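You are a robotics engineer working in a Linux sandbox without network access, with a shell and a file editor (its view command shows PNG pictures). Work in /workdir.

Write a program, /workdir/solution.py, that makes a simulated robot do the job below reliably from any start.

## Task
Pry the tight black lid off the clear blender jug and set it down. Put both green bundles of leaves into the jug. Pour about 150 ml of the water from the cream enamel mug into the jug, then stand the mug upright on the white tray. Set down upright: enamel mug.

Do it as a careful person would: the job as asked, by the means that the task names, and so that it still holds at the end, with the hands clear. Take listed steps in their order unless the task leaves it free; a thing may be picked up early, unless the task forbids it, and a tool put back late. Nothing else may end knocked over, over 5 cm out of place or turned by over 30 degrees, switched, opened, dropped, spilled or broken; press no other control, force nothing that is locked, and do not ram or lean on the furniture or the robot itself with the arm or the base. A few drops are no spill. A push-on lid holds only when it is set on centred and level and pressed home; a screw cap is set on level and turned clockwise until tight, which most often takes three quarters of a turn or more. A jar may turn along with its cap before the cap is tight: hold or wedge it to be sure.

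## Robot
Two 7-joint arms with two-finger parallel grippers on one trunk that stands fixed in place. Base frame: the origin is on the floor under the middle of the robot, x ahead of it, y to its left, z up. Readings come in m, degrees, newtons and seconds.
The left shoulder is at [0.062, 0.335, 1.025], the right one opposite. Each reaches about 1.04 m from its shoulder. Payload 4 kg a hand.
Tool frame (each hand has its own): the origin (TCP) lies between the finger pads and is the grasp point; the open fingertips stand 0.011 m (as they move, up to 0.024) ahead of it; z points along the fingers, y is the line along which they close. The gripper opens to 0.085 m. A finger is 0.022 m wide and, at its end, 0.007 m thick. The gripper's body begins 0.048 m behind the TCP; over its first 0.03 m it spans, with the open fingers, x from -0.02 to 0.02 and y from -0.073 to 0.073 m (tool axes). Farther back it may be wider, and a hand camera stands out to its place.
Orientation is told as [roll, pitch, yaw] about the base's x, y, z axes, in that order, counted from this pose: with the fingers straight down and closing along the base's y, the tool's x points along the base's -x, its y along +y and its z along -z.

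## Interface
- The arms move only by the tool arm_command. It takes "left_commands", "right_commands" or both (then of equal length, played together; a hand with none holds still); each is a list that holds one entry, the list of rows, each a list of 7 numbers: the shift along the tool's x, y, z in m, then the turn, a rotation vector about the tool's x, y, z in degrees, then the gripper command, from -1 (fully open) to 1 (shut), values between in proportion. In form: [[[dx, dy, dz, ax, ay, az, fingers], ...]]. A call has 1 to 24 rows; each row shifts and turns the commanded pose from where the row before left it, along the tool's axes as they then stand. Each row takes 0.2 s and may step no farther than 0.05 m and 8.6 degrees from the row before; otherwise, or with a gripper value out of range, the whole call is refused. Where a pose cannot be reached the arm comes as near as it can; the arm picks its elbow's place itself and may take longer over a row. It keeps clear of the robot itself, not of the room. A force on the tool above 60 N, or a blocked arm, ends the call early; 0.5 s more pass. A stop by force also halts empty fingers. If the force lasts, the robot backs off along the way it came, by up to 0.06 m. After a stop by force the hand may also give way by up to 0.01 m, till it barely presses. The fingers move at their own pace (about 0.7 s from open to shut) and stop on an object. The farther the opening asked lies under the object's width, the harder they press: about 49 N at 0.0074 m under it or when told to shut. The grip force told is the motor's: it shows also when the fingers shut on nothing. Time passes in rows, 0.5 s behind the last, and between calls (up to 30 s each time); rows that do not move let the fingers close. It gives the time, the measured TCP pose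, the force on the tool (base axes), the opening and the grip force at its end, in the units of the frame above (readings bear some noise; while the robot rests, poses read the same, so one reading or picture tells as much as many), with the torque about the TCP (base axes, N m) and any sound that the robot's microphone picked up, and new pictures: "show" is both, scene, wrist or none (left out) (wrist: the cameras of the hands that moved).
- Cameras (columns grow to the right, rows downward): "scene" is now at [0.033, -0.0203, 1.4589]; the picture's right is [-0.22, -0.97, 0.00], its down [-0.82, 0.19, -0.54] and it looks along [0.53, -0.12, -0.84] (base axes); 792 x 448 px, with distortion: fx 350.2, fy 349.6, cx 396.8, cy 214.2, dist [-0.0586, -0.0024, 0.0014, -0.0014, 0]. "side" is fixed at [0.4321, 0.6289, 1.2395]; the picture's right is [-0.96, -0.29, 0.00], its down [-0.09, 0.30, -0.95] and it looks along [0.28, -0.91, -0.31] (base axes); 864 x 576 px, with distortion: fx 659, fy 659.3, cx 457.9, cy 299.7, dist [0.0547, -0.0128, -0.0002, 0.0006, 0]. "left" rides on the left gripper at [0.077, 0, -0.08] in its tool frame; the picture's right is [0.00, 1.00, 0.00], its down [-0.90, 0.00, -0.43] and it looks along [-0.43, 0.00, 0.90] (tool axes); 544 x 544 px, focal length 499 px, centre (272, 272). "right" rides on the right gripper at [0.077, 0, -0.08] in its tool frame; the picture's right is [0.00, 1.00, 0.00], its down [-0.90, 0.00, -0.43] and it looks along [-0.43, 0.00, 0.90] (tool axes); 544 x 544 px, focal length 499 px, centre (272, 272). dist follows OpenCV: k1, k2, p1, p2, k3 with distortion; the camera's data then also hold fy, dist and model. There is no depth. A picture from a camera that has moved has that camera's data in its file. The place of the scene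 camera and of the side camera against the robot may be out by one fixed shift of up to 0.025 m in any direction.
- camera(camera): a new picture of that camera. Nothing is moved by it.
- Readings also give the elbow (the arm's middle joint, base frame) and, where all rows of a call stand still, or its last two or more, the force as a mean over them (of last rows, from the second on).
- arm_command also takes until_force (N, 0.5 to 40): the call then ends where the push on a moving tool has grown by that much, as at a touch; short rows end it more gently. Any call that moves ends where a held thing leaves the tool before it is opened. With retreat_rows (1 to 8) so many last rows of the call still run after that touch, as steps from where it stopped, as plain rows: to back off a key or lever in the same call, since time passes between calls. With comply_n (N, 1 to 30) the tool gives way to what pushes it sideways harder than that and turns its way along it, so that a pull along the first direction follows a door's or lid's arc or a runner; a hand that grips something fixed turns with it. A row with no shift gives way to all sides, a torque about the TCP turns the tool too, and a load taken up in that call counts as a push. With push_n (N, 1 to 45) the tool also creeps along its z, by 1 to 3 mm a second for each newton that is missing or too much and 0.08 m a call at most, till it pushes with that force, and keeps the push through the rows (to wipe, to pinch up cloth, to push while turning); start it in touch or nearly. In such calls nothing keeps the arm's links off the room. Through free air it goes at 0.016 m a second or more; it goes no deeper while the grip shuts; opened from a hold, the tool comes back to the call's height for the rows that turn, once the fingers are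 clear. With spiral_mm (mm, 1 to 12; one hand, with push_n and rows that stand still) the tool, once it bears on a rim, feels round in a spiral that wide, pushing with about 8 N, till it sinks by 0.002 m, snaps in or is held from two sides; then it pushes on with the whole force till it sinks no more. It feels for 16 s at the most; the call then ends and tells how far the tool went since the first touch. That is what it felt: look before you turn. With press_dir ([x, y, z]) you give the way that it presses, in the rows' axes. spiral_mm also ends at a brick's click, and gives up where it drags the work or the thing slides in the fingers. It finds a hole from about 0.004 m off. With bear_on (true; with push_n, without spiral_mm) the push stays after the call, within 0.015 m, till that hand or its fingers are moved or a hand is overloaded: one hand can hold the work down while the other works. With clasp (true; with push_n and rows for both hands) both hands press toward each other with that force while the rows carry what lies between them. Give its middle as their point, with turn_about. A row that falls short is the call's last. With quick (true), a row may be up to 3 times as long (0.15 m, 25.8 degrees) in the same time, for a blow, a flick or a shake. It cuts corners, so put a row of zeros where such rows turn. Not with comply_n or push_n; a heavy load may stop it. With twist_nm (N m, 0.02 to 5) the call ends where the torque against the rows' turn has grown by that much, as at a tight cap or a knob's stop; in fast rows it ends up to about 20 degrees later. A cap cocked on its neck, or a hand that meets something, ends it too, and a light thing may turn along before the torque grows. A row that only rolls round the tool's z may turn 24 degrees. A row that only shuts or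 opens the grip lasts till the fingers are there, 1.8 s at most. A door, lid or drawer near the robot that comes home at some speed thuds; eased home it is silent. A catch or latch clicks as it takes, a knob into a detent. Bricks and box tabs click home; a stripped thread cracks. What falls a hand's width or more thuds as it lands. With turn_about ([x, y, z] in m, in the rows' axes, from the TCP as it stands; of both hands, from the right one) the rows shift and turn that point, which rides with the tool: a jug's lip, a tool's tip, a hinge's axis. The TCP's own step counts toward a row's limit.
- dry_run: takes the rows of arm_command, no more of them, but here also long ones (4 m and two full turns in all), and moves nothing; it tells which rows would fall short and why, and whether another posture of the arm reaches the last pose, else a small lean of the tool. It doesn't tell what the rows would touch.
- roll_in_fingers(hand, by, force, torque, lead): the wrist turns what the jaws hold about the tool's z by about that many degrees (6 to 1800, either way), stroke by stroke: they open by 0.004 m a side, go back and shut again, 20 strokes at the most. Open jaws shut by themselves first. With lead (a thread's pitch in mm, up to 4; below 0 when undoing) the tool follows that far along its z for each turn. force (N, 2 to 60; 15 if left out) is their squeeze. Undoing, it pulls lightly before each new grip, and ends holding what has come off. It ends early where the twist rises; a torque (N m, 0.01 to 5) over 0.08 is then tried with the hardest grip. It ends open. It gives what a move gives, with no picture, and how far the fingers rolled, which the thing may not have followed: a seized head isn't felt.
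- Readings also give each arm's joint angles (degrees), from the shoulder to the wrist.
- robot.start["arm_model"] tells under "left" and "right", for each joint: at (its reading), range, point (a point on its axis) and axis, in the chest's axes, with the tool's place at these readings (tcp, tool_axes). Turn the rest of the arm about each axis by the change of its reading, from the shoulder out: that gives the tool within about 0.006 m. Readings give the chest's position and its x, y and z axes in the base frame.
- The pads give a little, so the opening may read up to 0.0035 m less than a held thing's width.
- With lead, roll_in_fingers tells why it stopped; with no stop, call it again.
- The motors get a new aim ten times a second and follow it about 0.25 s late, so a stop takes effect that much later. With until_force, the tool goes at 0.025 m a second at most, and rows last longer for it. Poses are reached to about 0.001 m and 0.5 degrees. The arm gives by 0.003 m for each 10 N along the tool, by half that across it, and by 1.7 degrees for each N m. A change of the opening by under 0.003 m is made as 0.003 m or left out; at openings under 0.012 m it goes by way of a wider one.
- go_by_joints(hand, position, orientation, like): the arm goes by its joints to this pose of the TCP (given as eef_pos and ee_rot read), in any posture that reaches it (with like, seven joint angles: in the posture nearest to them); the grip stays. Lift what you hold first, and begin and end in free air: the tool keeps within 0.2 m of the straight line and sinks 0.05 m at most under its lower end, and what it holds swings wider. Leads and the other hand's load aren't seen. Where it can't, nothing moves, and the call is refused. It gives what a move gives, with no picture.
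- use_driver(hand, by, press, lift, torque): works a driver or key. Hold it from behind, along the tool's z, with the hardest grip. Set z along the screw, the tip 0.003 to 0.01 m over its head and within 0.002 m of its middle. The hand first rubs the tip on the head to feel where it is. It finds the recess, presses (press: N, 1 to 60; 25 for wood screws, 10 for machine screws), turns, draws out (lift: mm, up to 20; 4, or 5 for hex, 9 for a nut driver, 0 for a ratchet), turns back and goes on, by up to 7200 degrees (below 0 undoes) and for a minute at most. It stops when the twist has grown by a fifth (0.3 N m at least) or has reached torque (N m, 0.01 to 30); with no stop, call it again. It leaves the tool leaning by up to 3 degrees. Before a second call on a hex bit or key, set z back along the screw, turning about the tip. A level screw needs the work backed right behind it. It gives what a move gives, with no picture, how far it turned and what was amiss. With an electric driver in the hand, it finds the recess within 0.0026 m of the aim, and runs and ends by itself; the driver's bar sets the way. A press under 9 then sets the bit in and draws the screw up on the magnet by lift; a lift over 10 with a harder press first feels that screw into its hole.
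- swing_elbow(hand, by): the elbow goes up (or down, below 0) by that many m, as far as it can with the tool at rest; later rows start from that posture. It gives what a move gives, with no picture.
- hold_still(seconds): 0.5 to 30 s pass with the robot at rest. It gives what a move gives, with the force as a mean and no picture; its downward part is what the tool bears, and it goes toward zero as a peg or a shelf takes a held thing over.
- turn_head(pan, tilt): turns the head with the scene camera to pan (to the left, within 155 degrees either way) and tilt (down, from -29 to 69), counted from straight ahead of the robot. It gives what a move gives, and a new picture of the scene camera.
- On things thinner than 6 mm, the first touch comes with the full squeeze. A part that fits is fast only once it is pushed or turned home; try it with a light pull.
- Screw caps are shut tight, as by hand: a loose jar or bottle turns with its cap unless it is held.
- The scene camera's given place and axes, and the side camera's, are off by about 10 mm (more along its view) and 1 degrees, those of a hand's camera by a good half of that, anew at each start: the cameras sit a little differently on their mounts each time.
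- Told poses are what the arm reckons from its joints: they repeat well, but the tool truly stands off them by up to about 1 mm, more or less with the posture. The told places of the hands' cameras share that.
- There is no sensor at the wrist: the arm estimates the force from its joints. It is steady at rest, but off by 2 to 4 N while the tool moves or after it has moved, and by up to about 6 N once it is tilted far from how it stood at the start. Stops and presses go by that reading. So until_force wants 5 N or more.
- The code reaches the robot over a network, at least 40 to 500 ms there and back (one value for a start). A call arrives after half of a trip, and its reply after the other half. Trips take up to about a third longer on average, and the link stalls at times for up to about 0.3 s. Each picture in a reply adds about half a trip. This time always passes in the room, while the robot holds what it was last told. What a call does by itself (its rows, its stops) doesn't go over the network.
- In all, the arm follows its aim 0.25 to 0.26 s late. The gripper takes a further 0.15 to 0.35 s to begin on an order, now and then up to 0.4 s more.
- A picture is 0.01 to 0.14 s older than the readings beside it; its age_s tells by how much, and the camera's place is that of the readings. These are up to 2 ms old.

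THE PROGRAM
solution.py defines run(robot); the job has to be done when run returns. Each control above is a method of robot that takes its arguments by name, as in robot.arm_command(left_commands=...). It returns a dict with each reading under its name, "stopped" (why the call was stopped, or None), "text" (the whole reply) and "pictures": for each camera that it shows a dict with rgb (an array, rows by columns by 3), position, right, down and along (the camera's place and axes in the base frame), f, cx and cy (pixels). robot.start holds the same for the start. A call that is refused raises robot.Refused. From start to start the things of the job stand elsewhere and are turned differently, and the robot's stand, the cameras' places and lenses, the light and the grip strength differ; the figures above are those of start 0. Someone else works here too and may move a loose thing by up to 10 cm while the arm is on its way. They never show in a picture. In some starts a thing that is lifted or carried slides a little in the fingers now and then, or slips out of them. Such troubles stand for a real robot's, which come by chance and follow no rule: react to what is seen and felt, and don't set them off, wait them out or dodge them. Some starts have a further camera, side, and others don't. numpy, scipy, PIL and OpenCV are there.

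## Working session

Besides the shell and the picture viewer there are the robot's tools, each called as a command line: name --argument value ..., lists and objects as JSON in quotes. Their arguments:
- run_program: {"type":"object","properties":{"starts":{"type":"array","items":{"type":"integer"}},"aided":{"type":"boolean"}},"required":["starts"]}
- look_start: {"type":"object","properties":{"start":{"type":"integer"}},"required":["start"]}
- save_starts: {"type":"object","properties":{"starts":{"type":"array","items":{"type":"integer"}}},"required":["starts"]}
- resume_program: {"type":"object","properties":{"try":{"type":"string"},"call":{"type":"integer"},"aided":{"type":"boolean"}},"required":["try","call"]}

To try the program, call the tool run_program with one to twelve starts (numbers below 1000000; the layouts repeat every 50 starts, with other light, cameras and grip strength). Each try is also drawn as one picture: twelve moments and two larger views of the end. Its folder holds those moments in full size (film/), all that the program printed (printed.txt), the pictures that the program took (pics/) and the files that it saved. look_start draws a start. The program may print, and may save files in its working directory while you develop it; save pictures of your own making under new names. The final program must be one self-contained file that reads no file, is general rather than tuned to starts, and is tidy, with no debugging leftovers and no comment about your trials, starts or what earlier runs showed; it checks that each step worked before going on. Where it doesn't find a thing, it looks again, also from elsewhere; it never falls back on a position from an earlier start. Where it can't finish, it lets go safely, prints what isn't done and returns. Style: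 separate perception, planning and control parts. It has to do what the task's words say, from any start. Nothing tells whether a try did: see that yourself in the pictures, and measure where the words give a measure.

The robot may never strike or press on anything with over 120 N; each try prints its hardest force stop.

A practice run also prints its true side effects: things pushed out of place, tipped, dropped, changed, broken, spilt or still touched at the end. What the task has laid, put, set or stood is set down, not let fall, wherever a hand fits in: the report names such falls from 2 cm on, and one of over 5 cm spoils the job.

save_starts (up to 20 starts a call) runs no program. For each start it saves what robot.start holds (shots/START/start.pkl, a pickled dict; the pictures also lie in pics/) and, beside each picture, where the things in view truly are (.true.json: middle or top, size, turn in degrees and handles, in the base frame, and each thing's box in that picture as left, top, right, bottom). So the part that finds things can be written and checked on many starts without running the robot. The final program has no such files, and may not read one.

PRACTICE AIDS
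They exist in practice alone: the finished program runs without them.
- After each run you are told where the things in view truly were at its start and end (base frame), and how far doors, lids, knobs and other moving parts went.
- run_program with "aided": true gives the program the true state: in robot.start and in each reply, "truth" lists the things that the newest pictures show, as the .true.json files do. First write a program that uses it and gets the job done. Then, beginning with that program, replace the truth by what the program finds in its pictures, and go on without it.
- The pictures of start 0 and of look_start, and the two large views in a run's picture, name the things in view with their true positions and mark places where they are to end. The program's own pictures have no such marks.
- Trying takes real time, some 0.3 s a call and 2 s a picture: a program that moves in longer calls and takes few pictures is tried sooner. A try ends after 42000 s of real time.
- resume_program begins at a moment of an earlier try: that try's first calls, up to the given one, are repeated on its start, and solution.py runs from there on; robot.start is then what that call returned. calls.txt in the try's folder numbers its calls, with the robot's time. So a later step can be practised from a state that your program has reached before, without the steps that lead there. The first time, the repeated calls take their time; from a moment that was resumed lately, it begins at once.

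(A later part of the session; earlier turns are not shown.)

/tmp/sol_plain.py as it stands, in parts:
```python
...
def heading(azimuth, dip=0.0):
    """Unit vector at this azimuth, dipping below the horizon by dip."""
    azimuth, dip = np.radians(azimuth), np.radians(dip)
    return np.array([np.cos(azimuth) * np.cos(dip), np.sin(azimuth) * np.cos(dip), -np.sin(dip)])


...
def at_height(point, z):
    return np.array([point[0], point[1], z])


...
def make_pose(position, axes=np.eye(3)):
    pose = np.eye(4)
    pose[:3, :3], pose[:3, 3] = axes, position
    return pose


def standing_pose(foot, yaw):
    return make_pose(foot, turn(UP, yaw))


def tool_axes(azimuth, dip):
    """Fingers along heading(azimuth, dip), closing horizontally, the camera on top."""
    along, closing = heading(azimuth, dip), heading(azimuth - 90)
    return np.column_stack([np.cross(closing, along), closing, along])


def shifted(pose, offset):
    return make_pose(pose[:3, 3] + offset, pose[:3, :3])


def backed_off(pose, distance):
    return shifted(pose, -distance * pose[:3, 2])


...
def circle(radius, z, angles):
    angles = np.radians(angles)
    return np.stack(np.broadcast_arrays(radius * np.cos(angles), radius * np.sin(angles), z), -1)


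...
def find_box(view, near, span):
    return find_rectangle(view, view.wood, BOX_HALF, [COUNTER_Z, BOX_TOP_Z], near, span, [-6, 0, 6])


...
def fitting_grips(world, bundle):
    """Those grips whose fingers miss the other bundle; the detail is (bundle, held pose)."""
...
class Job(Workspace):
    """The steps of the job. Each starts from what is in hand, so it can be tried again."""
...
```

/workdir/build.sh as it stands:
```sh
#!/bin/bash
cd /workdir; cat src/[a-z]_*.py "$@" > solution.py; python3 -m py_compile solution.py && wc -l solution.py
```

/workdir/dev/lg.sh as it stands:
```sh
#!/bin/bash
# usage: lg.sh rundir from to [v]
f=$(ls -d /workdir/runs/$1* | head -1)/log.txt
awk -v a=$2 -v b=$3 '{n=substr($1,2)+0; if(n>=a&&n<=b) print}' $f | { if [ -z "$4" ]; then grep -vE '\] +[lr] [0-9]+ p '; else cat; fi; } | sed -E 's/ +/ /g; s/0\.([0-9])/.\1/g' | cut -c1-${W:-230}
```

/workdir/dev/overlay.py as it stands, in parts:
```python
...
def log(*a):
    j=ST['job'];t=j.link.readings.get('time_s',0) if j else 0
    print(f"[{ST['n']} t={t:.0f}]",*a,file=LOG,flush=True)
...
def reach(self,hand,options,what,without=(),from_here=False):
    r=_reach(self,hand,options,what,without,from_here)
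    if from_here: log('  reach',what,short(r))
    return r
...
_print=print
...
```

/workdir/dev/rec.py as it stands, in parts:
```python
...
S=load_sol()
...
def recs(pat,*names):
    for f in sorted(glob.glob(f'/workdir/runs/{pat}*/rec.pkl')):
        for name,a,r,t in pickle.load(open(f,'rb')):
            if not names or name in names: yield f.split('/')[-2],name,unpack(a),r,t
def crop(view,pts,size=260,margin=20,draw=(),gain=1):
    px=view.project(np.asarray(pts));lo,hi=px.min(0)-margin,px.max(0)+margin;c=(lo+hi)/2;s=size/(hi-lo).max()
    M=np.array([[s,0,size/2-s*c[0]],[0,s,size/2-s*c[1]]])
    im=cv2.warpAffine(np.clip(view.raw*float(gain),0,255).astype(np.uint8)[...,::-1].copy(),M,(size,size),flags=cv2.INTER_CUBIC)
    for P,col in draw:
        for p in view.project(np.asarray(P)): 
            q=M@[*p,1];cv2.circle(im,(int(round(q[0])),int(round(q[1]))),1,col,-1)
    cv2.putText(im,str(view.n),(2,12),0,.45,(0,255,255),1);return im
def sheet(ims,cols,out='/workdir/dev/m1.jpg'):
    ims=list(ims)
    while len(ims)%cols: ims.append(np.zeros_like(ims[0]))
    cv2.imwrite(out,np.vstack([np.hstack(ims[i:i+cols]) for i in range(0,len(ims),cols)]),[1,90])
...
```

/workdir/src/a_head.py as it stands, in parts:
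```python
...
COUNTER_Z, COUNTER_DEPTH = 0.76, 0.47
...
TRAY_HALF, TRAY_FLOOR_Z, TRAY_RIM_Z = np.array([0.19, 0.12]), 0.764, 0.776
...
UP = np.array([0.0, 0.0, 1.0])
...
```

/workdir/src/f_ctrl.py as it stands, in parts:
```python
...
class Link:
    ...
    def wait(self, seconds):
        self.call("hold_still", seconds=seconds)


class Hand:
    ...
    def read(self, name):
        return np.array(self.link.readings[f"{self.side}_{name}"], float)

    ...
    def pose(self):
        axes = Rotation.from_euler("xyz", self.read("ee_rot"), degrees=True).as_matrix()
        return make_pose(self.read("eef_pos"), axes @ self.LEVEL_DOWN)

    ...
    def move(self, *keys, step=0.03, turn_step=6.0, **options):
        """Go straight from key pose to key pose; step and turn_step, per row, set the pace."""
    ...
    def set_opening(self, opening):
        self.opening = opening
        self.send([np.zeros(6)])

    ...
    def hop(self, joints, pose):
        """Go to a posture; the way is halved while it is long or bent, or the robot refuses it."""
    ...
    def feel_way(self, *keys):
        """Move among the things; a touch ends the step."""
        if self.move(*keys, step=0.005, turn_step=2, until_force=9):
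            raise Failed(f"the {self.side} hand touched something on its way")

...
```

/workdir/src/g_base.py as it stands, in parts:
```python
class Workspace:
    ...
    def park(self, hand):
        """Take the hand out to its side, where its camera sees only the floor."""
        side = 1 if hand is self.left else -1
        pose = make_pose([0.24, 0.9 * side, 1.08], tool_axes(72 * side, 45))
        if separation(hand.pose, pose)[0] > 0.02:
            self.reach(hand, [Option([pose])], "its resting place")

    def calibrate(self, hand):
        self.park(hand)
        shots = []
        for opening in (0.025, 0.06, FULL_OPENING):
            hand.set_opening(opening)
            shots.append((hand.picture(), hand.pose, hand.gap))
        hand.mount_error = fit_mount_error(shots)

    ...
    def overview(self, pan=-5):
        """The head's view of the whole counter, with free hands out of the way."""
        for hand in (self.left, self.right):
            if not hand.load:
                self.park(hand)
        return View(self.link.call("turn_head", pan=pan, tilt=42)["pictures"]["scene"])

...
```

```bash
cd /workdir && W=200 dev/lg.sh 016_start16 118 162 v | grep -v "find_rim\|find_handle"
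```

```text
[120 t=247] travel [right, a place to look from] -> plan c=.33 [P(.545,-.366,1.077 x@60 z@60/33)] q=[-36. 24. 0. 97. -58. 78. 119.] None cpu .7
[122 t=250] travel [right, a place to look from] -> plan c=.97 [P(.456,-.385,1.063 x@45 z@45/28)] q=[-50. 13. 0. 122. -66. 74. 133.] None cpu .0
[123 t=250] == load_bundle
[124 t=251] travel [right, a place to look from] -> plan c=.13 [P(.446,-.394,1.101 x@45 z@45/24)] q=[-55. 12. 0. 120. -66. 82. 133.] None cpu .0
[125 t=251] == take_bundle
[126 t=252] l 1 p [.2404 .9004 1.0799] F [2.2, -.4, -.4] open .0850 gap .0853 .0 
[128 t=259] travel [left, a place to look from] -> plan c=.17 [P(.616,-.018,.978 x@-30 z@-30/64)] q=[32. 33. -0. 80. 2. 40. -4.] None cpu .0
[129 t=259] find_bundles [view129, [ .667 -.048 .785], [.2, .2]] -> [[ .661 -.078 -8. ], [ .674 -.019 -15. ]]
[130 t=260] l 1 p [ .6158 -.0182 .9778] F [1.3, .4, .6] open .0560 gap .0563 .1 
[133 t=268] travel [left, a bundle] -> plan c=.90 [P(.586,.005,.870 x@-15 z@-15/38), P(.620,-.005,.792 x@-15 z@-15/38)] q=[ 42. 40. -0. 117. -42. -33. 19.] [P(.674,-.019,.785 x@-15 z@0/-90), P(.029,-.
[134 t=268] find_bundles [view134, [ .674 -.019 .785], [.15, .15]] -> [[ .676 -.02 -16. ], [ .659 -.078 -8. ]]
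[135 t=272] l 18 p [ .6194 -.0047 .7913] F [-.7, .5, 2.4] open .0560 gap .0563 .0 
[136 t=274] l 1 p [ .6194 -.0047 .7915] F [-.7, .6, 2.5] open .0528 gap .0531 .0 
[137 t=275] l 1 p [ .6194 -.0047 .7915] F [-.7, .6, 2.5] open .0496 gap .0493 .0 
[138 t=276] l 1 p [ .6194 -.0047 .7915] F [-.7, .5, 2.5] open .0464 gap .0464 .4 
[139 t=278] l 1 p [ .6191 -.0046 .7922] F [-.3, .2, 1.9] open .0432 gap .0432 .0 stopped in row 1 (left hand): the held thing left the tool; the commanded pose is now the measured one 
[139 t=278] PRINT load_bundle: it slipped out of the fingers
[139 t=278] == recover
[140 t=280] l 8 p [.5862 .0045 .87 ] F [-.2, -1.1, -.1] open .0432 gap .0432 .0 
[140 t=280] == load_bundle
[141 t=281] travel [right, a place to look from] -> plan c=.12 [P(.442,-.393,1.101 x@45 z@45/24)] q=[-55. 12. 0. 120. -66. 82. 133.] None cpu .0
[142 t=281] == take_bundle
[143 t=283] l 1 p [.586 .0046 .8696] F [-.1, -1.4, -.4] open .0850 gap .0853 .0 
[146 t=290] travel [left, a place to look from] -> plan c=.17 [P(.626,-.007,.978 x@-45 z@-45/64)] q=[ 27. 34. -0. 78. -12. 43. 25.] None cpu .7
[147 t=290] find_bundles [view147, [ .6675 -.0485 .785 ], [.2, .2]] -> [[ .6775 -.0185 -14. ], [ .6585 -.0765 -7. ]]
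[148 t=291] l 1 p [ .6254 -.0069 .9776] F [.2, .1, .6] open .0560 gap .0563 .0 
[151 t=298] travel [left, a bundle] -> plan c=.89 [P(.589,.004,.870 x@-14 z@-14/38), P(.623,-.005,.792 x@-14 z@-14/38)] q=[ 42. 40. -0. 116. -44. -33. 21.] [P(.678,-.018,.785 x@-14 z@0/-90), P(.029,-.
[152 t=298] find_bundles [view152, [ .6775 -.0185 .785 ], [.15, .15]] -> [[ .6765 -.0185 -14. ], [ .6595 -.0785 -6. ]]
[153 t=303] l 18 p [ .6234 -.0042 .7914] F [-.2, .7, .9] open .0560 gap .0563 .1 
[154 t=304] l 1 p [ .623 -.0053 .7914] F [-.1, .8, .8] open .0528 gap .0531 .1 
[155 t=305] l 1 p [ .6229 -.0053 .7914] F [-.2, .7, .8] open .0496 gap .0493 .0 
[156 t=306] l 1 p [ .623 -.0053 .7914] F [-.2, .7, .9] open .0464 gap .0464 .1 
[157 t=308] l 1 p [ .6229 -.0053 .7914] F [-.3, .7, .9] open .0432 gap .0432 .0 
[158 t=309] l 1 p [ .6229 -.0054 .7915] F [-.3, .7, 1.1] open .0400 gap .0403 5.5 
[159 t=310] l 1 p [ .6229 -.0053 .7915] F [-.2, .6, .8] open .0423 gap .0429 .1 
[160 t=311] l 1 p [ .6228 -.0054 .7917] F [-.4, .7, 1.2] open .0388 gap .04 15.5 
[161 t=312] TRUTH bundle [ .676 -.016 .787 167. 22. ]
[161 t=312] l 11 p [ .6227 -.005 .823 ] F [1.2, 1.6, .6] open .0388 gap .0423 .1 stopped in row 4 (left hand): the held thing left the tool; the commanded pose is now the measured one 
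[161 t=312] PRINT load_bundle: it slipped out of the fingers
[161 t=312] == recover
[162 t=314] l 1 p [ .6228 -.005 .823 ] F [.9, 1.4, .5] open .0623 gap .0623 .1 
[162 t=314] == load_bundle
```

```bash
cd /workdir && W=200 dev/lg.sh 016_start2 40 148 | grep -v "find_rim\|find_handle\|workable"; ls runs/016_start16/pics | tail -12
```

```text
[40 t=83] travel [left, a place to look from] -> plan c=.18 [P(.680,.013,.978 x@-30 z@-30/64)] q=[26. 38. -0. 70. -2. 45. 5.] None cpu .0
[41 t=83] find_bundles [view41, [ .731 -.0165 .785 ], [.2, .2]] -> [[ .746 -.0525 21. ], [ .731 .0065 15. ]]
[41 t=83] == pry_lid
[44 t=93] travel [right, a place to look from] -> plan c=.57 [P(.785,-.450,1.111 x@-30 z@-30/54)] q=[ -3. 37. -0. 54. 19. 58. -33.] None cpu .6
[45 t=93] find_lid [view45, [ .8574 -.4922 .945 ], [.12, .12]] -> [[ .8571 -.4921 .945 ], .6208]
[47 t=103] travel [left, its resting place] -> plan c=.18 [P(.240,.900,1.080 x@72 z@72/45)] q=[-73. 13. -0. 103. -2. 19. 2.] None cpu .0
[47 t=103] == carry_jug
[48 t=105] travel [right, the jug] -> plan c=1.26 [P(.819,-.454,1.038 x@-45 z@-45/50), P(.851,-.486,.985 x@-45 z@-45/50), P(.851,-.486,.997 x@-45 z@-45/50), P(.788,-.334,.997 x@-15 z@-15/50), P(.727,-
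[50 t=106] find_lid [view50, [ .8571 -.4921 .945 ], [.03, .03]] -> [[ .8567 -.4928 .945 ], .5305]
[55 t=115] TRUTH blender jug [ .857 -.468 .866 91. 0. ] blender lid [ .857 -.492 .977 91. 0. ]
[56 t=120] TRUTH blender jug [ .785 -.315 .865 121. 0. ] bundle [ .728 .032 .787 -164. 17. ] bundle [ .741 -.026 .783 -157. 35. ] draining tray [ .765 -.1 0. -164. 0. ] blender lid [ .797 -.335 .976 1
[57 t=125] TRUTH blender jug [ .716 -.169 .866 151. 1. ] bundle [ .676 .185 .787 -170. 17. ] bundle [ .684 .126 .783 -162. 35. ] enamel cup [ .646 .266 .805 -12. 0. ] draining tray [ .701 .051 0. -169
[59 t=129] TRUTH blender jug [ .716 -.17 .853 151. 1. ] blender lid [ .736 -.182 .964 151. 1. ]
[63 t=137] travel [right, a place to look from] -> plan c=.15 [P(.680,-.181,1.127 x@0 z@0/64)] q=[ 17. 27. -0. 62. 8. 65. -19.] None cpu .0
[64 t=137] find_lid [view64, [ .7368 -.181 .949 ], [.12, .12]] -> [[ .7369 -.1816 .949 ], .5797]
[66 t=144] travel [right, a place to look from] -> plan c=.64 [P(.546,-.130,1.063 x@-15 z@-15/28)] q=[ 50. 17. 0. 117. 83. 53. -125.] None cpu .0
[68 t=147] travel [right, a place to look from] -> plan c=.21 [P(.597,-.042,1.063 x@-45 z@-45/28)] q=[ 54. 45. 0. 66. 60. 88. -112.] None cpu .0
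[72 t=158] travel [right, its resting place] -> plan c=.42 [P(.240,-.900,1.080 x@-72 z@-72/45)] q=[-73. 13. -0. 102. -2. 19. 2.] None cpu .6
[76 t=168] travel [left, the jug's handle] -> plan c=.26 [P(.590,-.100,.881 x@-29 z@-29/20), P(.647,-.132,.857 x@-29 z@-29/20)] q=[ 46. 51. 0. 116. -19. -57. 5.] cpu .2
[79 t=176] travel [right, the lid] -> plan c=.15 [P(.700,-.192,1.051 x@15 z@15/62), P(.731,-.183,.990 x@15 z@15/62), P(.731,-.183,1.040 x@15 z@15/62)] q=[11. 29. -0. 74. -2. 49. 5.] None cpu .6
[80 t=176] find_lid [view80, [ .7369 -.1816 .949 ], [.03, .03]] -> [[ .7361 -.1815 .949 ], .5121]
[83 t=181] find_lid [view83, [ .7369 -.1816 .949 ], [.03, .03]] -> [[ .7362 -.1815 .949 ], .5103]
[88 t=190] TRUTH blender lid [ .739 -.181 .966 151. 0. ]
[89 t=192] TRUTH blender jug [ .719 -.171 .858 151. 1. ] blender lid [ .739 -.182 .969 151. 1. ]
[90 t=193] TRUTH blender jug [ .717 -.17 .853 151. 0. ] blender lid [ .74 -.181 .978 151. 1. ]
[91 t=194] TRUTH blender lid [ .739 -.181 .994 151. 1. ]
[93 t=197] == set_lid_down
[93 t=197] reach a place for the lid plan c=.69 [P(.731,-.183,1.020 x@15 z@15/62), P(.731,-.183,1.020 x@15 z@15/62), P(.647,-.415,1.020 x@15 z@15/62), P(.647,-.415,.813 x@15 z@15/62), P(.616,-.424,.87
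[94 t=203] TRUTH blender lid [ .655 -.413 .905 151. 1. ]
[95 t=205] TRUTH blender lid [ .654 -.414 .786 151. 1. ]
[96 t=206] TRUTH blender lid [ .654 -.414 .781 151. 1. ]
[97 t=208] TRUTH blender lid [ .655 -.414 .778 151. 0. ]
[101 t=212] find_lid [view101, [ .653 -.413 .76 ], [.03, .03]] -> [[ .6539 -.4124 .76 ], .4189]
[103 t=218] travel [right, a place to look from] -> plan c=.16 [P(.696,-.222,1.127 x@45 z@45/64)] q=[ 1. 32. -0. 53. -19. 75. 46.] None cpu .0
[106 t=226] travel [right, a place to look from] -> plan c=.83 [P(.571,-.177,1.095 x@0 z@0/38)] q=[ 30. 5. 0. 115. 62. 26. -79.] None cpu .0
[108 t=228] travel [right, a place to look from] -> plan c=.97 [P(.576,-.134,1.095 x@-15 z@-15/38)] q=[ 42. 14. 0. 103. 61. 48. -95.] None cpu .0
[111 t=235] travel [right, a place to look from] -> plan c=.42 [P(.596,-.317,1.063 x@45 z@45/28)] q=[-27. 21. 0. 110. 103. -59. -57.] None cpu .0
[114 t=243] travel [left, its resting place] -> plan c=.25 [P(.240,.900,1.080 x@72 z@72/45)] q=[-73. 13. -0. 103. -2. 19. 2.] None cpu .0
[117 t=253] travel [right, its resting place] -> plan c=.29 [P(.240,-.900,1.080 x@-72 z@-72/45)] q=[-73. 13. -0. 102. -2. 19. 2.] None cpu .6
[121 t=264] travel [right, a place to look from] -> plan c=.18 [P(.678,-.193,1.127 x@15 z@15/64)] q=[12. 26. -0. 65. -2. 63. 4.] None cpu .7
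[125 t=272] travel [right, its resting place] -> plan c=.17 [P(.240,-.900,1.080 x@-72 z@-72/45)] q=[-73. 13. -0. 102. -2. 19. 2.] None cpu .6
[129 t=281] travel [right, a place to look from] -> plan c=.10 [P(.639,-.206,1.107 x@15 z@15/48)] q=[10. 12. -0. 96. -6. 31. 9.] None cpu .6
[132 t=291] travel [right, a place to look from] -> plan c=.66 [P(.544,-.128,1.063 x@-15 z@-15/28)] q=[ 51. 17. 0. 116. 83. 54. -125.] None cpu .0
[134 t=294] travel [right, a place to look from] -> plan c=.21 [P(.595,-.039,1.063 x@-45 z@-45/28)] q=[ 55. 45. 0. 65. 60. 88. -112.] None cpu .0
[135 t=294] == load_bundle
[137 t=304] travel [right, a place to look from] -> plan c=.55 [P(.585,-.329,1.101 x@45 z@45/24)] q=[-31. 19. 0. 110. 101. -66. -56.] None cpu .0
[138 t=304] == take_bundle
[141 t=312] travel [left, a place to look from] -> plan c=.18 [P(.687,.007,.978 x@-30 z@-30/64)] q=[26. 40. -0. 68. -2. 46. 5.] None cpu .0
[142 t=312] find_bundles [view142, [ .7385 -.023 .785 ], [.2, .2]] -> [[ .6805 .116 18. ]]
[146 t=323] travel [left, a bundle] -> plan c=1.64 [P(.604,.082,.873 x@32 z@32/48), P(.629,.097,.789 x@32 z@32/48)] q=[ 44. 44. 0. 91. 58. 50. -117.] [P(.681,.116,.781 x@18 z@0/-90), P(.035,.000,.043 
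[147 t=323] find_bundles [view147, [.6805 .116 .781 ], [.15, .15]] -> [[ .6875 .126 17. ], [ .6805 .186 10. ]]
[147 t=323] PRINT load_bundle: the bundle is not where it was
[147 t=323] == recover
[147 t=323] == load_bundle
[148 t=324] travel [right, a place to look from] -> plan c=.17 [P(.584,-.331,1.101 x@45 z@45/24)] q=[-32. 19. 0. 110. 101. -66. -56.] None cpu .0
172_right.json
172_right.png
177_left.json
177_left.png
183_left.json
183_left.png
196_right.json
196_right.png
199_left.json
199_left.png
205_left.json
205_left.png
```

View /workdir/runs/016_start2/film.png

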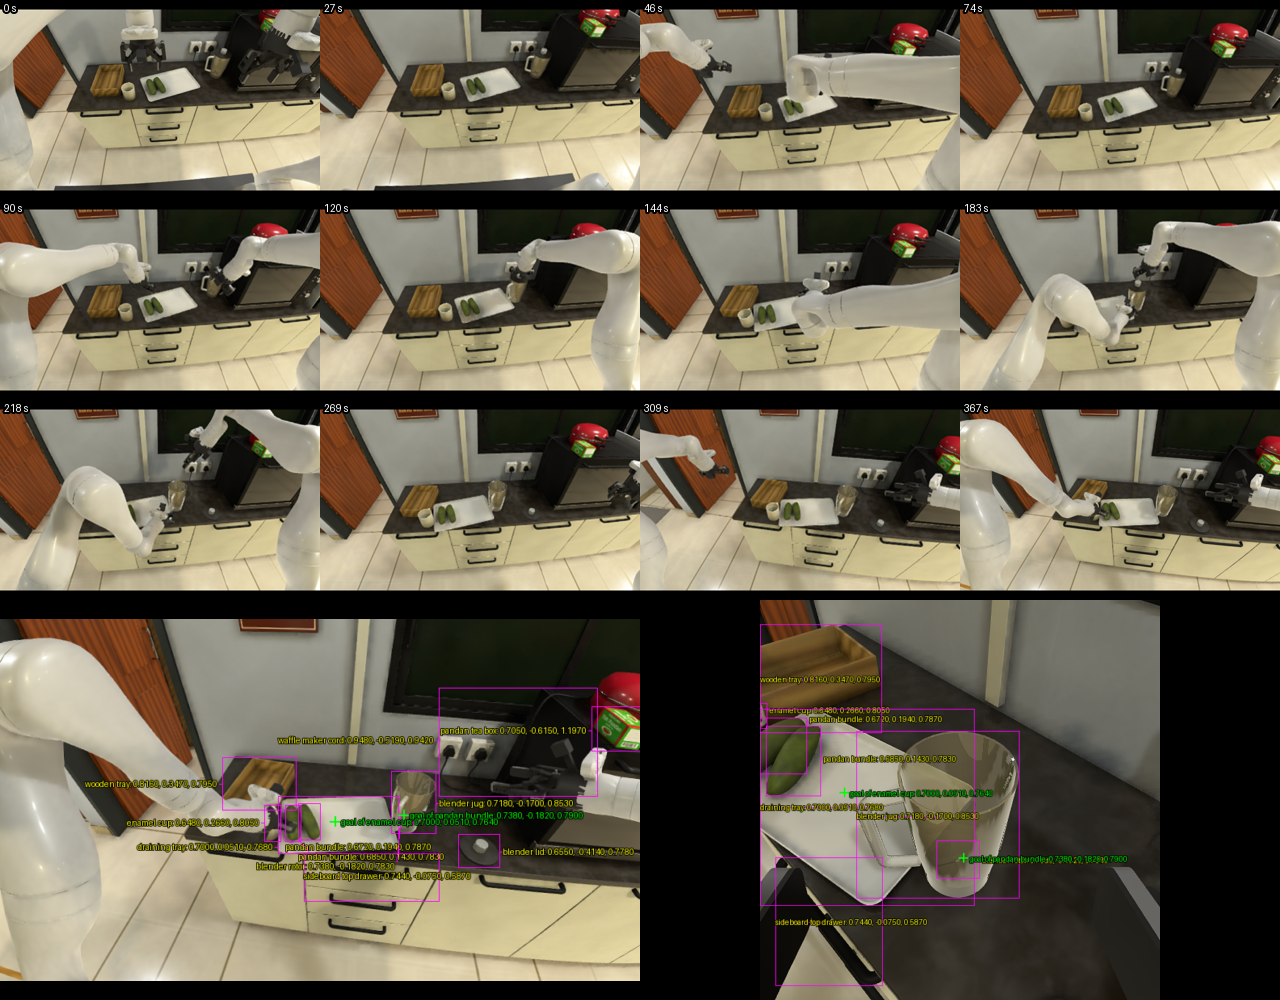

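```bash
cd /workdir && W=170 dev/lg.sh 016_start16 169 180 v | grep -v "find_rim\|find_handle\|look from"; echo;  W=170 dev/lg.sh 016_start4 105 202 v | grep -v "find_\|look from\|==" | grep -vE "gap \.[0-9]+ \.[0-2] $"; cat > /tmp/a.py <<'E'
import sys;sys.path.insert(0,'/workdir/dev')
from rec import *
ims=[]
for run,name,a,r,t in recs('016_start16','find_bundles'):
    if a[0].n in (129,134,152) and len(r):
        c=S.at_height(np.mean(r,axis=0),0.785)
        ims.append(crop(a[0],S.circle(0.085,0,np.arange(0,360,30))+c,420,5,gain=1.6))
sheet(ims,3)
E
python3 /tmp/a.py
```

```text
[171 t=330] travel [left, a bundle] -> plan c=.99 [P(.571,-.068,.870 x@-6 z@-6/38), P(.606,-.072,.792 x@-6 z@-6/38)] q=[ 54. 44. 0. 104. -78. -37. 41.] [P(.662,-.077,.785
[172 t=330] find_bundles [view172, [ .6615 -.0775 .785 ], [.15, .15]] -> [[ .6605 -.0785 -6. ], [ .6795 -.0165 -15. ]]
[173 t=334] l 18 p [ .6057 -.0711 .7917] F [.1, .0, .1] open .0560 gap .0563 .0 
[174 t=336] l 1 p [ .6055 -.0711 .7916] F [.1, -.1, .2] open .0528 gap .0531 .1 
[175 t=337] l 1 p [ .6055 -.0711 .7917] F [.1, .0, .2] open .0496 gap .0493 .1 
[176 t=338] l 1 p [ .6055 -.0712 .7917] F [.1, .0, .2] open .0464 gap .0464 .1 
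[177 t=340] l 1 p [ .6055 -.0712 .7917] F [.1, .0, .2] open .0432 gap .0432 .0 
[178 t=341] l 1 p [ .6054 -.0711 .7919] F [.0, .1, .3] open .0400 gap .0368 26.9 
[179 t=342] l 11 p [ .6053 -.072 .8045] F [-.7, -.4, -.1] open .0400 gap .0403 .1 stopped in row 2 (left hand): the held thing left the tool; the commanded pose is now th
[179 t=342] PRINT load_bundle: it slipped out of the fingers
[179 t=342] == recover
[180 t=343] l 1 p [ .6053 -.0722 .8045] F [-.7, -.4, .0] open .0603 gap .0603 .0 
[180 t=343] PRINT Not done: load_bundle
[180 t=343] cpu total 23.801556441

[115 t=249] travel [left, a bundle] -> plan c=.96 [P(.747,.114,.870 x@-74 z@-74/38), P(.757,.080,.792 x@-74 z@-74/38)] q=[-14. 63. -28. 65. -35. 48. 100.] [P(.773,.026,.7
[122 t=261] l 1 p [.7572 .0801 .7923] F [1.1, .2, 3.1] open .0400 gap .0403 1.2 
[123 t=262] l 1 p [.7573 .0802 .7924] F [1.2, .3, 3.2] open .0368 gap .0391 9.4 
[124 t=265] TRUTH bundle [ .764 .061 .9 108. 35. ]
[124 t=265] l 11 p [.7476 .1146 .9097] F [.1, -1.3, 1.2] open .0368 gap .0391 8.6 
[125 t=268] TRUTH bundle [ .703 -.119 1.032 74. 21. ]
[126 t=270] TRUTH bundle [ .623 -.284 1.117 55. 61. ]
[127 t=272] TRUTH bundle [ .601 -.251 1.039 -20. 81. ]
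[127 t=272] travel [left, the jug's mouth] -> plan c=1.30 [P(.596,-.248,1.096 x@150 z@-30/56), P(.607,-.254,.938 x@150 z@-30/56)] q=[ 44. 50. -29. 33. 40. 70. 149.] -30 c
[129 t=277] TRUTH bundle [ .609 -.255 .92 -20. 81. ]
[129 t=277] l 24 p [ .6036 -.2515 .9768] F [.6, .8, 1.0] open .0368 gap .0391 8.6 
[130 t=280] TRUTH bundle [ .611 -.257 .881 -19. 81. ]
[130 t=280] l 8 p [ .6065 -.2531 .9375] F [.4, .0, 1.8] open .0368 gap .0391 9.3 
[131 t=281] TRUTH bundle [ .619 -.258 .854 14. 79. ]
[141 t=301] travel [left, a bundle] -> plan c=1.40 [P(.812,.118,.877 x@-69 z@-69/48), P(.823,.090,.793 x@-69 z@-69/48)] q=[ 1. 65. -0. 44. -45. 61. 86.] [P(.832,.036,.785
[146 t=310] l 1 p [.8228 .0895 .7929] F [.9, 1.0, 2.0] open .0464 gap .0468 1.1 
[147 t=311] l 1 p [.8232 .0896 .7939] F [.3, 1.2, 3.4] open .0432 gap .0444 5.8 
[148 t=312] l 1 p [.8231 .0895 .7921] F [.6, .9, 1.4] open .0455 gap .0468 .8 
[149 t=313] l 1 p [.8229 .0896 .793 ] F [.2, .9, 2.8] open .0420 gap .0439 8.9 
[150 t=314] TRUTH bundle [ .839 .034 .787 105. 19. ]
[150 t=314] l 12 p [.8231 .0897 .8202] F [-.3, -.6, .8] open .0420 gap .0415 .1 stopped in row 3 (left hand): the held thing left the tool; the commanded pose is now the 
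[150 t=314] PRINT load_bundle: it slipped out of the fingers
[156 t=326] travel [left, its resting place] -> plan c=.35 [P(.240,.900,1.080 x@72 z@72/45)] q=[-73. 13. -0. 102. -2. 19. 2.] None cpu .5
[158 t=334] travel [right, its resting place] -> plan c=.28 [P(.240,-.900,1.080 x@-72 z@-72/45)] q=[-73. 13. -0. 102. -2. 19. 2.] None cpu .0
[165 t=349] travel [left, a bundle] -> plan c=1.38 [P(.810,.114,.877 x@-64 z@-64/48), P(.823,.087,.793 x@-64 z@-64/48)] q=[ 2. 61. -0. 51. -46. 55. 85.] [P(.836,.034,.785
[170 t=358] l 1 p [.8232 .0866 .7926] F [1.2, .0, 2.8] open .0464 gap .0468 .8 
[171 t=359] l 1 p [.8232 .0866 .7937] F [1.3, .1, 3.3] open .0432 gap .0444 6.4 
[173 t=362] l 1 p [.8229 .0868 .7936] F [1.1, .8, 3.6] open .0422 gap .0439 7.3 
[174 t=363] l 12 p [.8236 .0874 .8217] F [1.8, .1, 1.0] open .0422 gap .042 .1 stopped in row 3 (left hand): the held thing left the tool; the commanded pose is now the m
[174 t=363] PRINT load_bundle: it slipped out of the fingers
[182 t=382] travel [left, its resting place] -> plan c=.33 [P(.240,.900,1.080 x@72 z@72/45)] q=[-73. 13. -0. 102. -2. 19. 2.] None cpu .6
[184 t=391] travel [right, its resting place] -> plan c=.28 [P(.240,-.900,1.080 x@-72 z@-72/45)] q=[-73. 13. -0. 102. -2. 19. 2.] None cpu .0
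[191 t=406] travel [left, a bundle] -> plan c=1.17 [P(.802,.115,.870 x@-58 z@-58/38), P(.821,.085,.792 x@-58 z@-58/38)] q=[-12. 62. -29. 67. -38. 32. 91.] [P(.840,.033,.7
[196 t=414] l 1 p [.8204 .0859 .7916] F [.3, .5, 2.6] open .0464 gap .0473 .3 
[197 t=416] l 1 p [.8204 .0859 .7918] F [.3, .6, 2.7] open .0432 gap .0451 6.9 
[198 t=417] l 1 p [.8204 .0859 .7918] F [.3, .5, 3.1] open .0458 gap .0451 6.7 
[199 t=418] l 1 p [.8204 .0859 .7918] F [.4, .6, 3.2] open .0423 gap .0451 6.6 
[200 t=420] TRUTH bundle [ .824 .063 .905 111. 17. ]
[200 t=420] l 11 p [.8018 .116 .9097] F [.3, .1, .8] open .0423 gap .0449 9.9 
[201 t=424] TRUTH bundle [ .836 .04 .789 72. 9. ]
[201 t=424] go_by_joints stopped (left hand): the held thing left the tool; the commanded pose is now the measured one None
[201 t=424] PRINT load_bundle: stopped (left hand): the held thing left the tool; the commanded pose is now the measured one
[202 t=425] PRINT Not done: load_bundle
[202 t=425] cpu total 14.250004373000001
```

View /workdir/dev/m1.jpg

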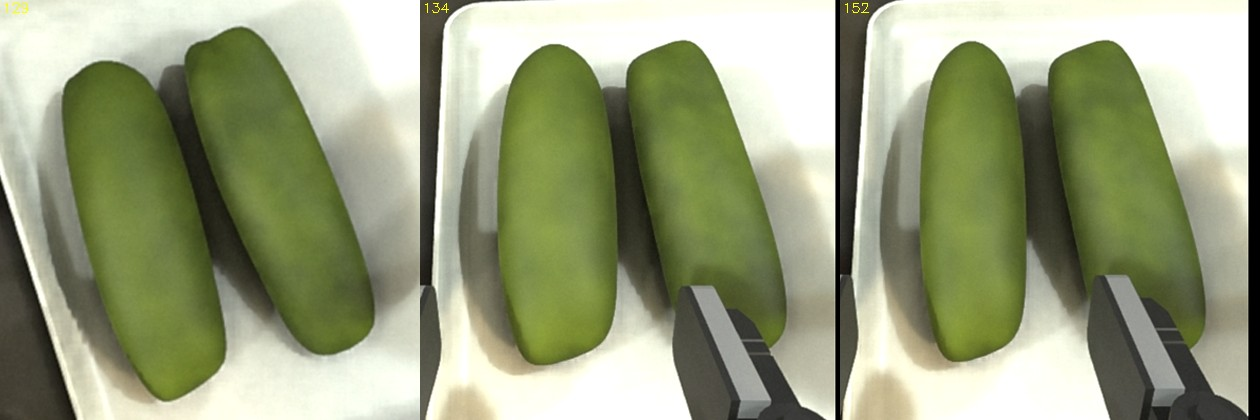

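```bash
cd /workdir && cat > dev/x1.py <<'E'

def run(robot):
    job=Job(robot);h=job.left;L=job.link
    T=[t for t in robot.start['truth'] if 'bundle' in t['name']];_print(T[0])
    def tr():
        return [(np.round(t['centre'],4).tolist(),t['yaw'],t.get('tilt')) for t in L.readings['truth'] if 'bundle' in t['name']]
    def rd(tag): log(tag,'cmd %.4f'%h.opening,'gap',h.gap,'f',h.squeeze,'z %.4f'%h.pose[2,3],'F',h.read('ft_force'),tr())
    ST['verbose']=0
    def safe(f,*a,**k):
        try: f(*a,**k)
        except Failed as e: log('  !!',e)
    h.set_opening(0.056)
    for p,az,q in (([.606,-.072,.792],-6,[54,44,0,104,-78,-37,41]),([.623,-.005,.792],-14,[42,40,0,116,-44,-33,21])):
        grip=make_pose(p,tool_axes(az,38));hover=shifted(backed_off(grip,0.045),0.05*UP)
        h.hop(np.array(q,float),hover);h.feel_way(grip);rd('at')
        for o in (0.0496,0.0464,0.0432,0.040):
            safe(h.set_opening,o);rd('step')
        for _ in range(2): L.wait(0.7);rd('wait')
        safe(h.move,shifted(grip,0.004*UP));rd('lift4')
        L.wait(0.7);rd('wait')
        safe(h.move,shifted(grip,0.012*UP));rd('lift12')
        L.wait(0.7);rd('wait')
        safe(h.move,grip);safe(h.set_opening,0.056);rd('open');h.move(hover)
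E
./build.sh dev/overlay.py dev/x1.py; W=150 dev/lg.sh 016_start16 0 118 v | grep -E "gap \.[0-9]+ [1-9]" | head -8
```

```text
2058 solution.py
[51 t=99] r 1 p [ .6826 -.5066 .9853] F [1.3, -.4, 1.2] open .0270 gap .0377 42.2 
[52 t=100] r 4 p [ .6821 -.5066 1.0128] F [-.9, .0, -3.7] open .0270 gap .0377 42.3 
[53 t=104] r 18 p [ .6324 -.3778 1.0133] F [1.8, -2.8, -4.7] open .0270 gap .0377 42.3 
[54 t=108] r 18 p [ .5857 -.2496 1.0125] F [.6, -.1, -2.3] open .0270 gap .0377 43.0 
[55 t=110] r 5 p [ .5854 -.2492 .995 ] F [-.9, -2.0, -2.6] open .0270 gap .0377 42.6 
[56 t=112] r 22 p [ .5858 -.249 .9893] F [-1.0, .0, -.9] open .0270 gap .0377 42.7 stopped in row 8 (right hand): the force on the tool changed by as 
[74 t=148] l 1 p [ .5896 -.1427 .858 ] F [-1.4, -.8, .9] open .0030 gap .0148 47.6 
[78 t=153] r 1 p [ .5806 -.246 .9894] F [-1.0, -2.2, 3.7] open .0270 gap .0377 43.8 
```

run_program --starts '[16]' --aided true

```text
start 16: the program ran to its end; ended at 51 s after 32 calls; force stops 0; side effects: pandan bundle broken; pandan bundle broken; picture: runs/017_start16/film.png
truly, at the start (base frame, m): blender jug middle [0.71, -0.507, 0.853], turned 8.0 degrees; pandan bundle middle [0.675, -0.021, 0.787], turned 168.0 degrees; pandan bundle middle [0.66, -0.079, 0.783], turned 176.0 degrees; enamel cup middle [0.634, 0.125, 0.805], turned 0.0 degrees; draining tray top [0.646, -0.155, 0.764], turned 168.0 degrees; pandan tea box middle [0.655, -0.615, 1.197], turned 0.0 degrees; blender lid middle [0.687, -0.51, 0.964], turned 8.0 degrees
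truly, at the end (base frame, m): blender jug middle [0.71, -0.507, 0.853], turned 8.0 degrees; pandan bundle middle [0.677, -0.02, 0.787], turned 167.0 degrees; pandan bundle middle [0.66, -0.078, 0.783], turned 174.0 degrees; enamel cup middle [0.634, 0.125, 0.805], turned 0.0 degrees; draining tray top [0.646, -0.155, 0.764], turned 168.0 degrees; draining tray middle [0.646, -0.155, 0.768], turned 168.0 degrees; sideboard top drawer middle [0.694, -0.075, 0.587], slid to 0.0 (shut 0.0, open 0.28); wooden tray middle [0.76, 0.28, 0.795], turned 0.0 degrees; pandan tea box middle [0.655, -0.615, 1.197], turned 0.0 degrees; blender lid middle [0.687, -0.51, 0.964], turned 8.0 degrees
truly, parts that move: blender rotor turns from 0 (shut) to 360 (open) degrees: 0 at the start, 0 to 0 on the way, 0 at the end; sideboard top drawer slides from 0 (shut) to 280 (open) mm: 0 at the start, 0 to 0 on the way, 0 at the end; sideboard middle drawer slides from 0 (shut) to 280 (open) mm: 0 at the start, 0 to 0 on the way, 0 at the end
{'name': 'pandan bundle', 'centre': [0.675, -0.021, 0.787], 'size': [0.15, 0.05, 0.05], 'yaw': 168.0, 'tilt': 17, 'foot_top_z': [0.754, 0.82]}
```

```bash
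cd /workdir && W=200 dev/lg.sh 017 0 99 v | grep -v TRUTH
```

```text
[4 t=14] at cmd .0560 gap .0563 f .1 z .7919 F [-.3 0. -.5] [([.675, -.021, .787], 168.0, 17), ([.66, -.079, .783], 176.0, 35)]
[5 t=15] step cmd .0496 gap .0493 f .1 z .7918 F [-.2 .1 -.4] [([.675, -.021, .787], 168.0, 17), ([.66, -.079, .783], 176.0, 35)]
[6 t=16] step cmd .0464 gap .0464 f .1 z .7918 F [-.3 0. -.3] [([.675, -.021, .787], 168.0, 17), ([.66, -.079, .783], 176.0, 35)]
[7 t=18] step cmd .0432 gap .0432 f .2 z .7918 F [-.3 .1 -.4] [([.675, -.021, .787], 168.0, 17), ([.66, -.078, .783], 175.0, 35)]
[8 t=19] step cmd .0400 gap .0365 f 24.5 z .7920 F [-.4 .1 -.2] [([.675, -.021, .787], 168.0, 17), ([.66, -.078, .783], 174.0, 35)]
[9 t=20] wait cmd .0400 gap .0403 f .2 z .7920 F [-.3 .1 -.5] [([.675, -.021, .787], 168.0, 17), ([.66, -.078, .783], 174.0, 35)]
[10 t=22] wait cmd .0400 gap .0403 f .1 z .7920 F [-.3 .1 -.5] [([.675, -.021, .787], 168.0, 17), ([.66, -.078, .783], 174.0, 35)]
[11 t=22] !! it slipped out of the fingers
[11 t=22] lift4 cmd .0400 gap .0403 f .2 z .7951 F [ .4 .5 -1.1] [([.675, -.021, .787], 168.0, 17), ([.66, -.078, .783], 174.0, 35)]
[12 t=24] wait cmd .0400 gap .0403 f .1 z .7951 F [ .5 .4 -1.1] [([.675, -.021, .787], 168.0, 17), ([.66, -.078, .783], 174.0, 35)]
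[13 t=24] lift12 cmd .0400 gap .0403 f .0 z .8044 F [ .9 .7 -.8] [([.675, -.021, .787], 168.0, 17), ([.66, -.078, .783], 174.0, 35)]
[14 t=26] wait cmd .0400 gap .0403 f .0 z .8042 F [ .6 .8 -1.1] [([.675, -.021, .787], 168.0, 17), ([.66, -.078, .783], 174.0, 35)]
[16 t=28] open cmd .0560 gap .0563 f .1 z .7919 F [.8 .2 .2] [([.675, -.021, .787], 168.0, 17), ([.66, -.078, .783], 174.0, 35)]
[19 t=35] at cmd .0560 gap .0563 f .1 z .7920 F [ .6 .3 -1. ] [([.675, -.021, .787], 168.0, 17), ([.66, -.078, .783], 174.0, 35)]
[20 t=37] step cmd .0496 gap .0493 f .2 z .7919 F [ .6 .3 -.9] [([.675, -.021, .787], 167.0, 17), ([.66, -.078, .783], 174.0, 35)]
[21 t=38] step cmd .0464 gap .0467 f .6 z .7919 F [ .6 .5 -.8] [([.676, -.02, .787], 167.0, 17), ([.66, -.078, .783], 174.0, 35)]
[22 t=40] !! it slipped out of the fingers
[22 t=40] step cmd .0432 gap .0444 f .0 z .7923 F [ .6 .3 -.9] [([.676, -.02, .787], 167.0, 17), ([.66, -.078, .783], 174.0, 35)]
[23 t=41] step cmd .0400 gap .0409 f 5.8 z .7924 F [ .4 .2 -.8] [([.676, -.02, .787], 167.0, 17), ([.66, -.078, .783], 174.0, 35)]
[24 t=42] wait cmd .0400 gap .0409 f 6.0 z .7924 F [ .4 .2 -.6] [([.676, -.02, .787], 167.0, 17), ([.66, -.078, .783], 174.0, 35)]
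[25 t=44] wait cmd .0400 gap .0409 f 6.1 z .7924 F [ .6 .1 -.6] [([.676, -.02, .787], 167.0, 17), ([.66, -.078, .783], 174.0, 35)]
[26 t=44] lift4 cmd .0400 gap .0409 f 5.8 z .7956 F [ .5 .5 -.5] [([.677, -.02, .789], 167.0, 17), ([.66, -.078, .783], 174.0, 35)]
[27 t=46] wait cmd .0400 gap .0409 f 5.5 z .7959 F [ .3 .5 -.4] [([.677, -.02, .789], 168.0, 17), ([.66, -.078, .783], 174.0, 35)]
[28 t=46] lift12 cmd .0400 gap .0409 f 5.2 z .8038 F [ .9 .4 -.1] [([.677, -.019, .794], 168.0, 17), ([.66, -.078, .783], 174.0, 35)]
[29 t=48] wait cmd .0400 gap .0409 f 5.4 z .8040 F [ .8 .4 -.2] [([.677, -.019, .794], 168.0, 17), ([.66, -.078, .783], 174.0, 35)]
[31 t=50] open cmd .0560 gap .056 f .1 z .7917 F [1.2 .1 .3] [([.677, -.02, .787], 167.0, 17), ([.66, -.078, .783], 174.0, 35)]
```

```bash
cd /workdir && cat > dev/aid.py <<'E'

def things(job,name):
    return [t for t in job.link.readings.get('truth') or [] if name in t['name']]
def aided_world(job,calibrate=False):
    for h in (job.right,job.left):
        job.calibrate(h) if calibrate else job.park(h)
    v=job.overview();w=job.world
    tea=things(job,'tea box')[0]['centre'];w.front=tea[0]-0.13;w.oven_side=tea[1]+0.04
    t=things(job,'draining')[0];w.tray=standing_pose(at_height(t.get('top',t.get('centre')),TRAY_FLOOR_Z),t['yaw']+90)
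    t=things(job,'blender jug')[0];w.jug=standing_pose(at_height(np.array(t['centre'])-0.0235*heading(t['yaw']),COUNTER_Z),t['yaw'])
    t=things(job,'enamel')[0];w.mug=standing_pose(at_height(np.array(t['centre'])-0.014*heading(t['yaw']),COUNTER_Z),t['yaw'])
    b=things(job,'wooden tray');b=b[0]['centre'] if b else find_box(v,(w.front+.22,0.4),(0.15,0.3))[0]
    w.box=standing_pose(at_height(b,COUNTER_Z),0)
    w.bundles=[standing_pose(at_height(t['centre'],0.785),t['yaw']-3) for t in sorted(things(job,'bundle'),key=lambda t:t['centre'][2])]
    w.surveyed=True
def safe(f,*a,**k):
    try: return f(*a,**k)
    except Failed as e: log('  !!',e)
E
cat > dev/x1.py <<'E'

def run(robot):
    job=Job(robot);h=job.left;L=job.link;aided_world(job);w=job.world;ST['verbose']=0
    def rd(tag): log(tag,'%.2f'%(L.readings['time_s']-t0),'cmd %.4f'%h.opening,'gap',h.gap,'f',h.squeeze)
    h.set_opening(0.056)
    plan=job.reach(h,fitting_grips(w,w.bundles[0]),'bundle',('bundles',));h.feel_way(plan.keys[1])
    tiny=np.array([0,0,0.0002,0,0,0])
    for target in (0.0385,):
      for k in (1,2,3,4,5,6,8):
        safe(h.set_opening,0.048);L.wait(0.5)
        t0=L.readings['time_s'];h.opening=target
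        safe(h.send,[tiny*(-1)**i for i in range(k)]);rd(f'rows{k}')
        if k==1:
            for _ in range(3): L.wait(0.5);rd('   wait')
    L.wait(1);rd('end');safe(h.set_opening,0.056);h.move(plan.keys[0])
E
./build.sh dev/overlay.py dev/aid.py dev/x1.py
```

```text
2068 solution.py
```

run_program --starts '[16,9]' --aided true

```text
start 16: the program crashed; ended at 19 s after 5 calls; force stops 0; side effects: none; picture: runs/018_start16/film.png
truly, at the start (base frame, m): blender jug middle [0.71, -0.507, 0.853], turned 8.0 degrees; pandan bundle middle [0.675, -0.021, 0.787], turned 168.0 degrees; pandan bundle middle [0.66, -0.079, 0.783], turned 176.0 degrees; enamel cup middle [0.634, 0.125, 0.805], turned 0.0 degrees; draining tray top [0.646, -0.155, 0.764], turned 168.0 degrees; pandan tea box middle [0.655, -0.615, 1.197], turned 0.0 degrees; blender lid middle [0.687, -0.51, 0.964], turned 8.0 degrees
truly, at the end (base frame, m): blender jug middle [0.71, -0.507, 0.853], turned 8.0 degrees; pandan bundle middle [0.675, -0.021, 0.787], turned 168.0 degrees; pandan bundle middle [0.66, -0.079, 0.783], turned 176.0 degrees; enamel cup middle [0.634, 0.125, 0.805], turned 0.0 degrees; draining tray top [0.646, -0.155, 0.764], turned 168.0 degrees; oven door middle [0.608, -0.796, 0.981], turned to 0.0 degrees (shut 0.0, open 88.0)
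truly, parts that move: oven door turns from 0 (shut) to 88 (open) degrees: 0 at the start, 0 to 0 on the way, 0 at the end; waffle maker lid turns from 0 (shut) to 95 (open) degrees: -0 at the start, -0 to -0 on the way, -0 at the end; oven heat dial turns from 0 (shut) to 270 (open) degrees: 0 at the start, 0 to 0 on the way, 0 at the end; oven timer turns from 0 (shut) to 270 (open) degrees: 0 at the start, 0 to 0 on the way, 0 at the end
Traceback (most recent call last):
  File "solution.py", line 2056, in run
    job=Job(robot);h=job.left;L=job.link;aided_world(job);w=job.world;ST['verbose']=0
                                         ~~~~~~~~~~~^^^^^
  File "solution.py", line 2043, in aided_world
    tea=things(job,'tea box')[0]['centre'];w.front=tea[0]-0.13;w.oven_side=tea[1]+0.04
        ~~~~~~~~~~~~~~~~~~~~~^^^
IndexError: list index out of range

start 9: the program crashed; ended at 21 s after 6 calls; force stops 0; side effects: none; picture: runs/018_start9/film.png
truly, at the start (base frame, m): blender jug middle [0.635, -0.24, 0.853], turned 61.0 degrees; pandan bundle middle [0.673, 0.232, 0.787], turned -172.0 degrees; pandan bundle middle [0.678, 0.172, 0.783], turned -164.0 degrees; enamel cup middle [0.582, 0.41, 0.805], turned 94.0 degrees; draining tray top [0.691, 0.096, 0.764], turned -172.0 degrees; blender lid middle [0.623, -0.261, 0.963], turned 61.0 degrees; pandan tea box middle [0.655, -0.515, 1.197], turned 0.0 degrees; blender rotor middle [0.623, -0.261, 0.783], turned to 0.0 degrees (shut 0.0, open 360.0)
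truly, at the end (base frame, m): blender jug middle [0.635, -0.24, 0.853], turned 61.0 degrees; pandan bundle middle [0.673, 0.232, 0.787], turned -172.0 degrees; pandan bundle middle [0.678, 0.172, 0.783], turned -164.0 degrees; enamel cup middle [0.582, 0.41, 0.805], turned 94.0 degrees; draining tray top [0.691, 0.096, 0.764], turned -172.0 degrees; oven timer middle [0.585, -0.978, 0.9], turned to 0.0 degrees (shut 0.0, open 270.0); oven door middle [0.608, -0.696, 0.981], turned to 0.0 degrees (shut 0.0, open 88.0)
truly, parts that move: blender rotor turns from 0 (shut) to 360 (open) degrees: 0 at the start, 0 to 0 on the way, 0 at the end; oven door turns from 0 (shut) to 88 (open) degrees: 0 at the start, 0 to 0 on the way, 0 at the end; waffle maker lid turns from 0 (shut) to 95 (open) degrees: -0 at the start, -0 to -0 on the way, -0 at the end; oven timer turns from 0 (shut) to 270 (open) degrees: 0 at the start, 0 to 0 on the way, 0 at the end
Traceback (most recent call last):
  File "solution.py", line 2056, in run
    job=Job(robot);h=job.left;L=job.link;aided_world(job);w=job.world;ST['verbose']=0
                                         ~~~~~~~~~~~^^^^^
  File "solution.py", line 2043, in aided_world
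    tea=things(job,'tea box')[0]['centre'];w.front=tea[0]-0.13;w.oven_side=tea[1]+0.04
        ~~~~~~~~~~~~~~~~~~~~~^^^
IndexError: list index out of range
```

```bash
cd /workdir && for s in 16 9; do W=100 dev/lg.sh 018_start$s 0 99 v | grep -v "TRUTH\|travel"; done
```

```text
(no output)
```

```bash
cd /workdir && sed -i 's/^def run(robot):/def _run(robot):/' dev/x1.py && sed -i "s/    tea=things(job,'tea box')\[0\]\['centre'\];w.front=tea\[0\]-0.13;w.oven_side=tea\[1\]+0.04/    w.front=find_counter_front(v);w.oven_side=find_oven_side(v,w.front)+0.02/" dev/aid.py && ./build.sh dev/overlay.py dev/aid.py dev/x1.py
```

```text
2068 solution.py
```

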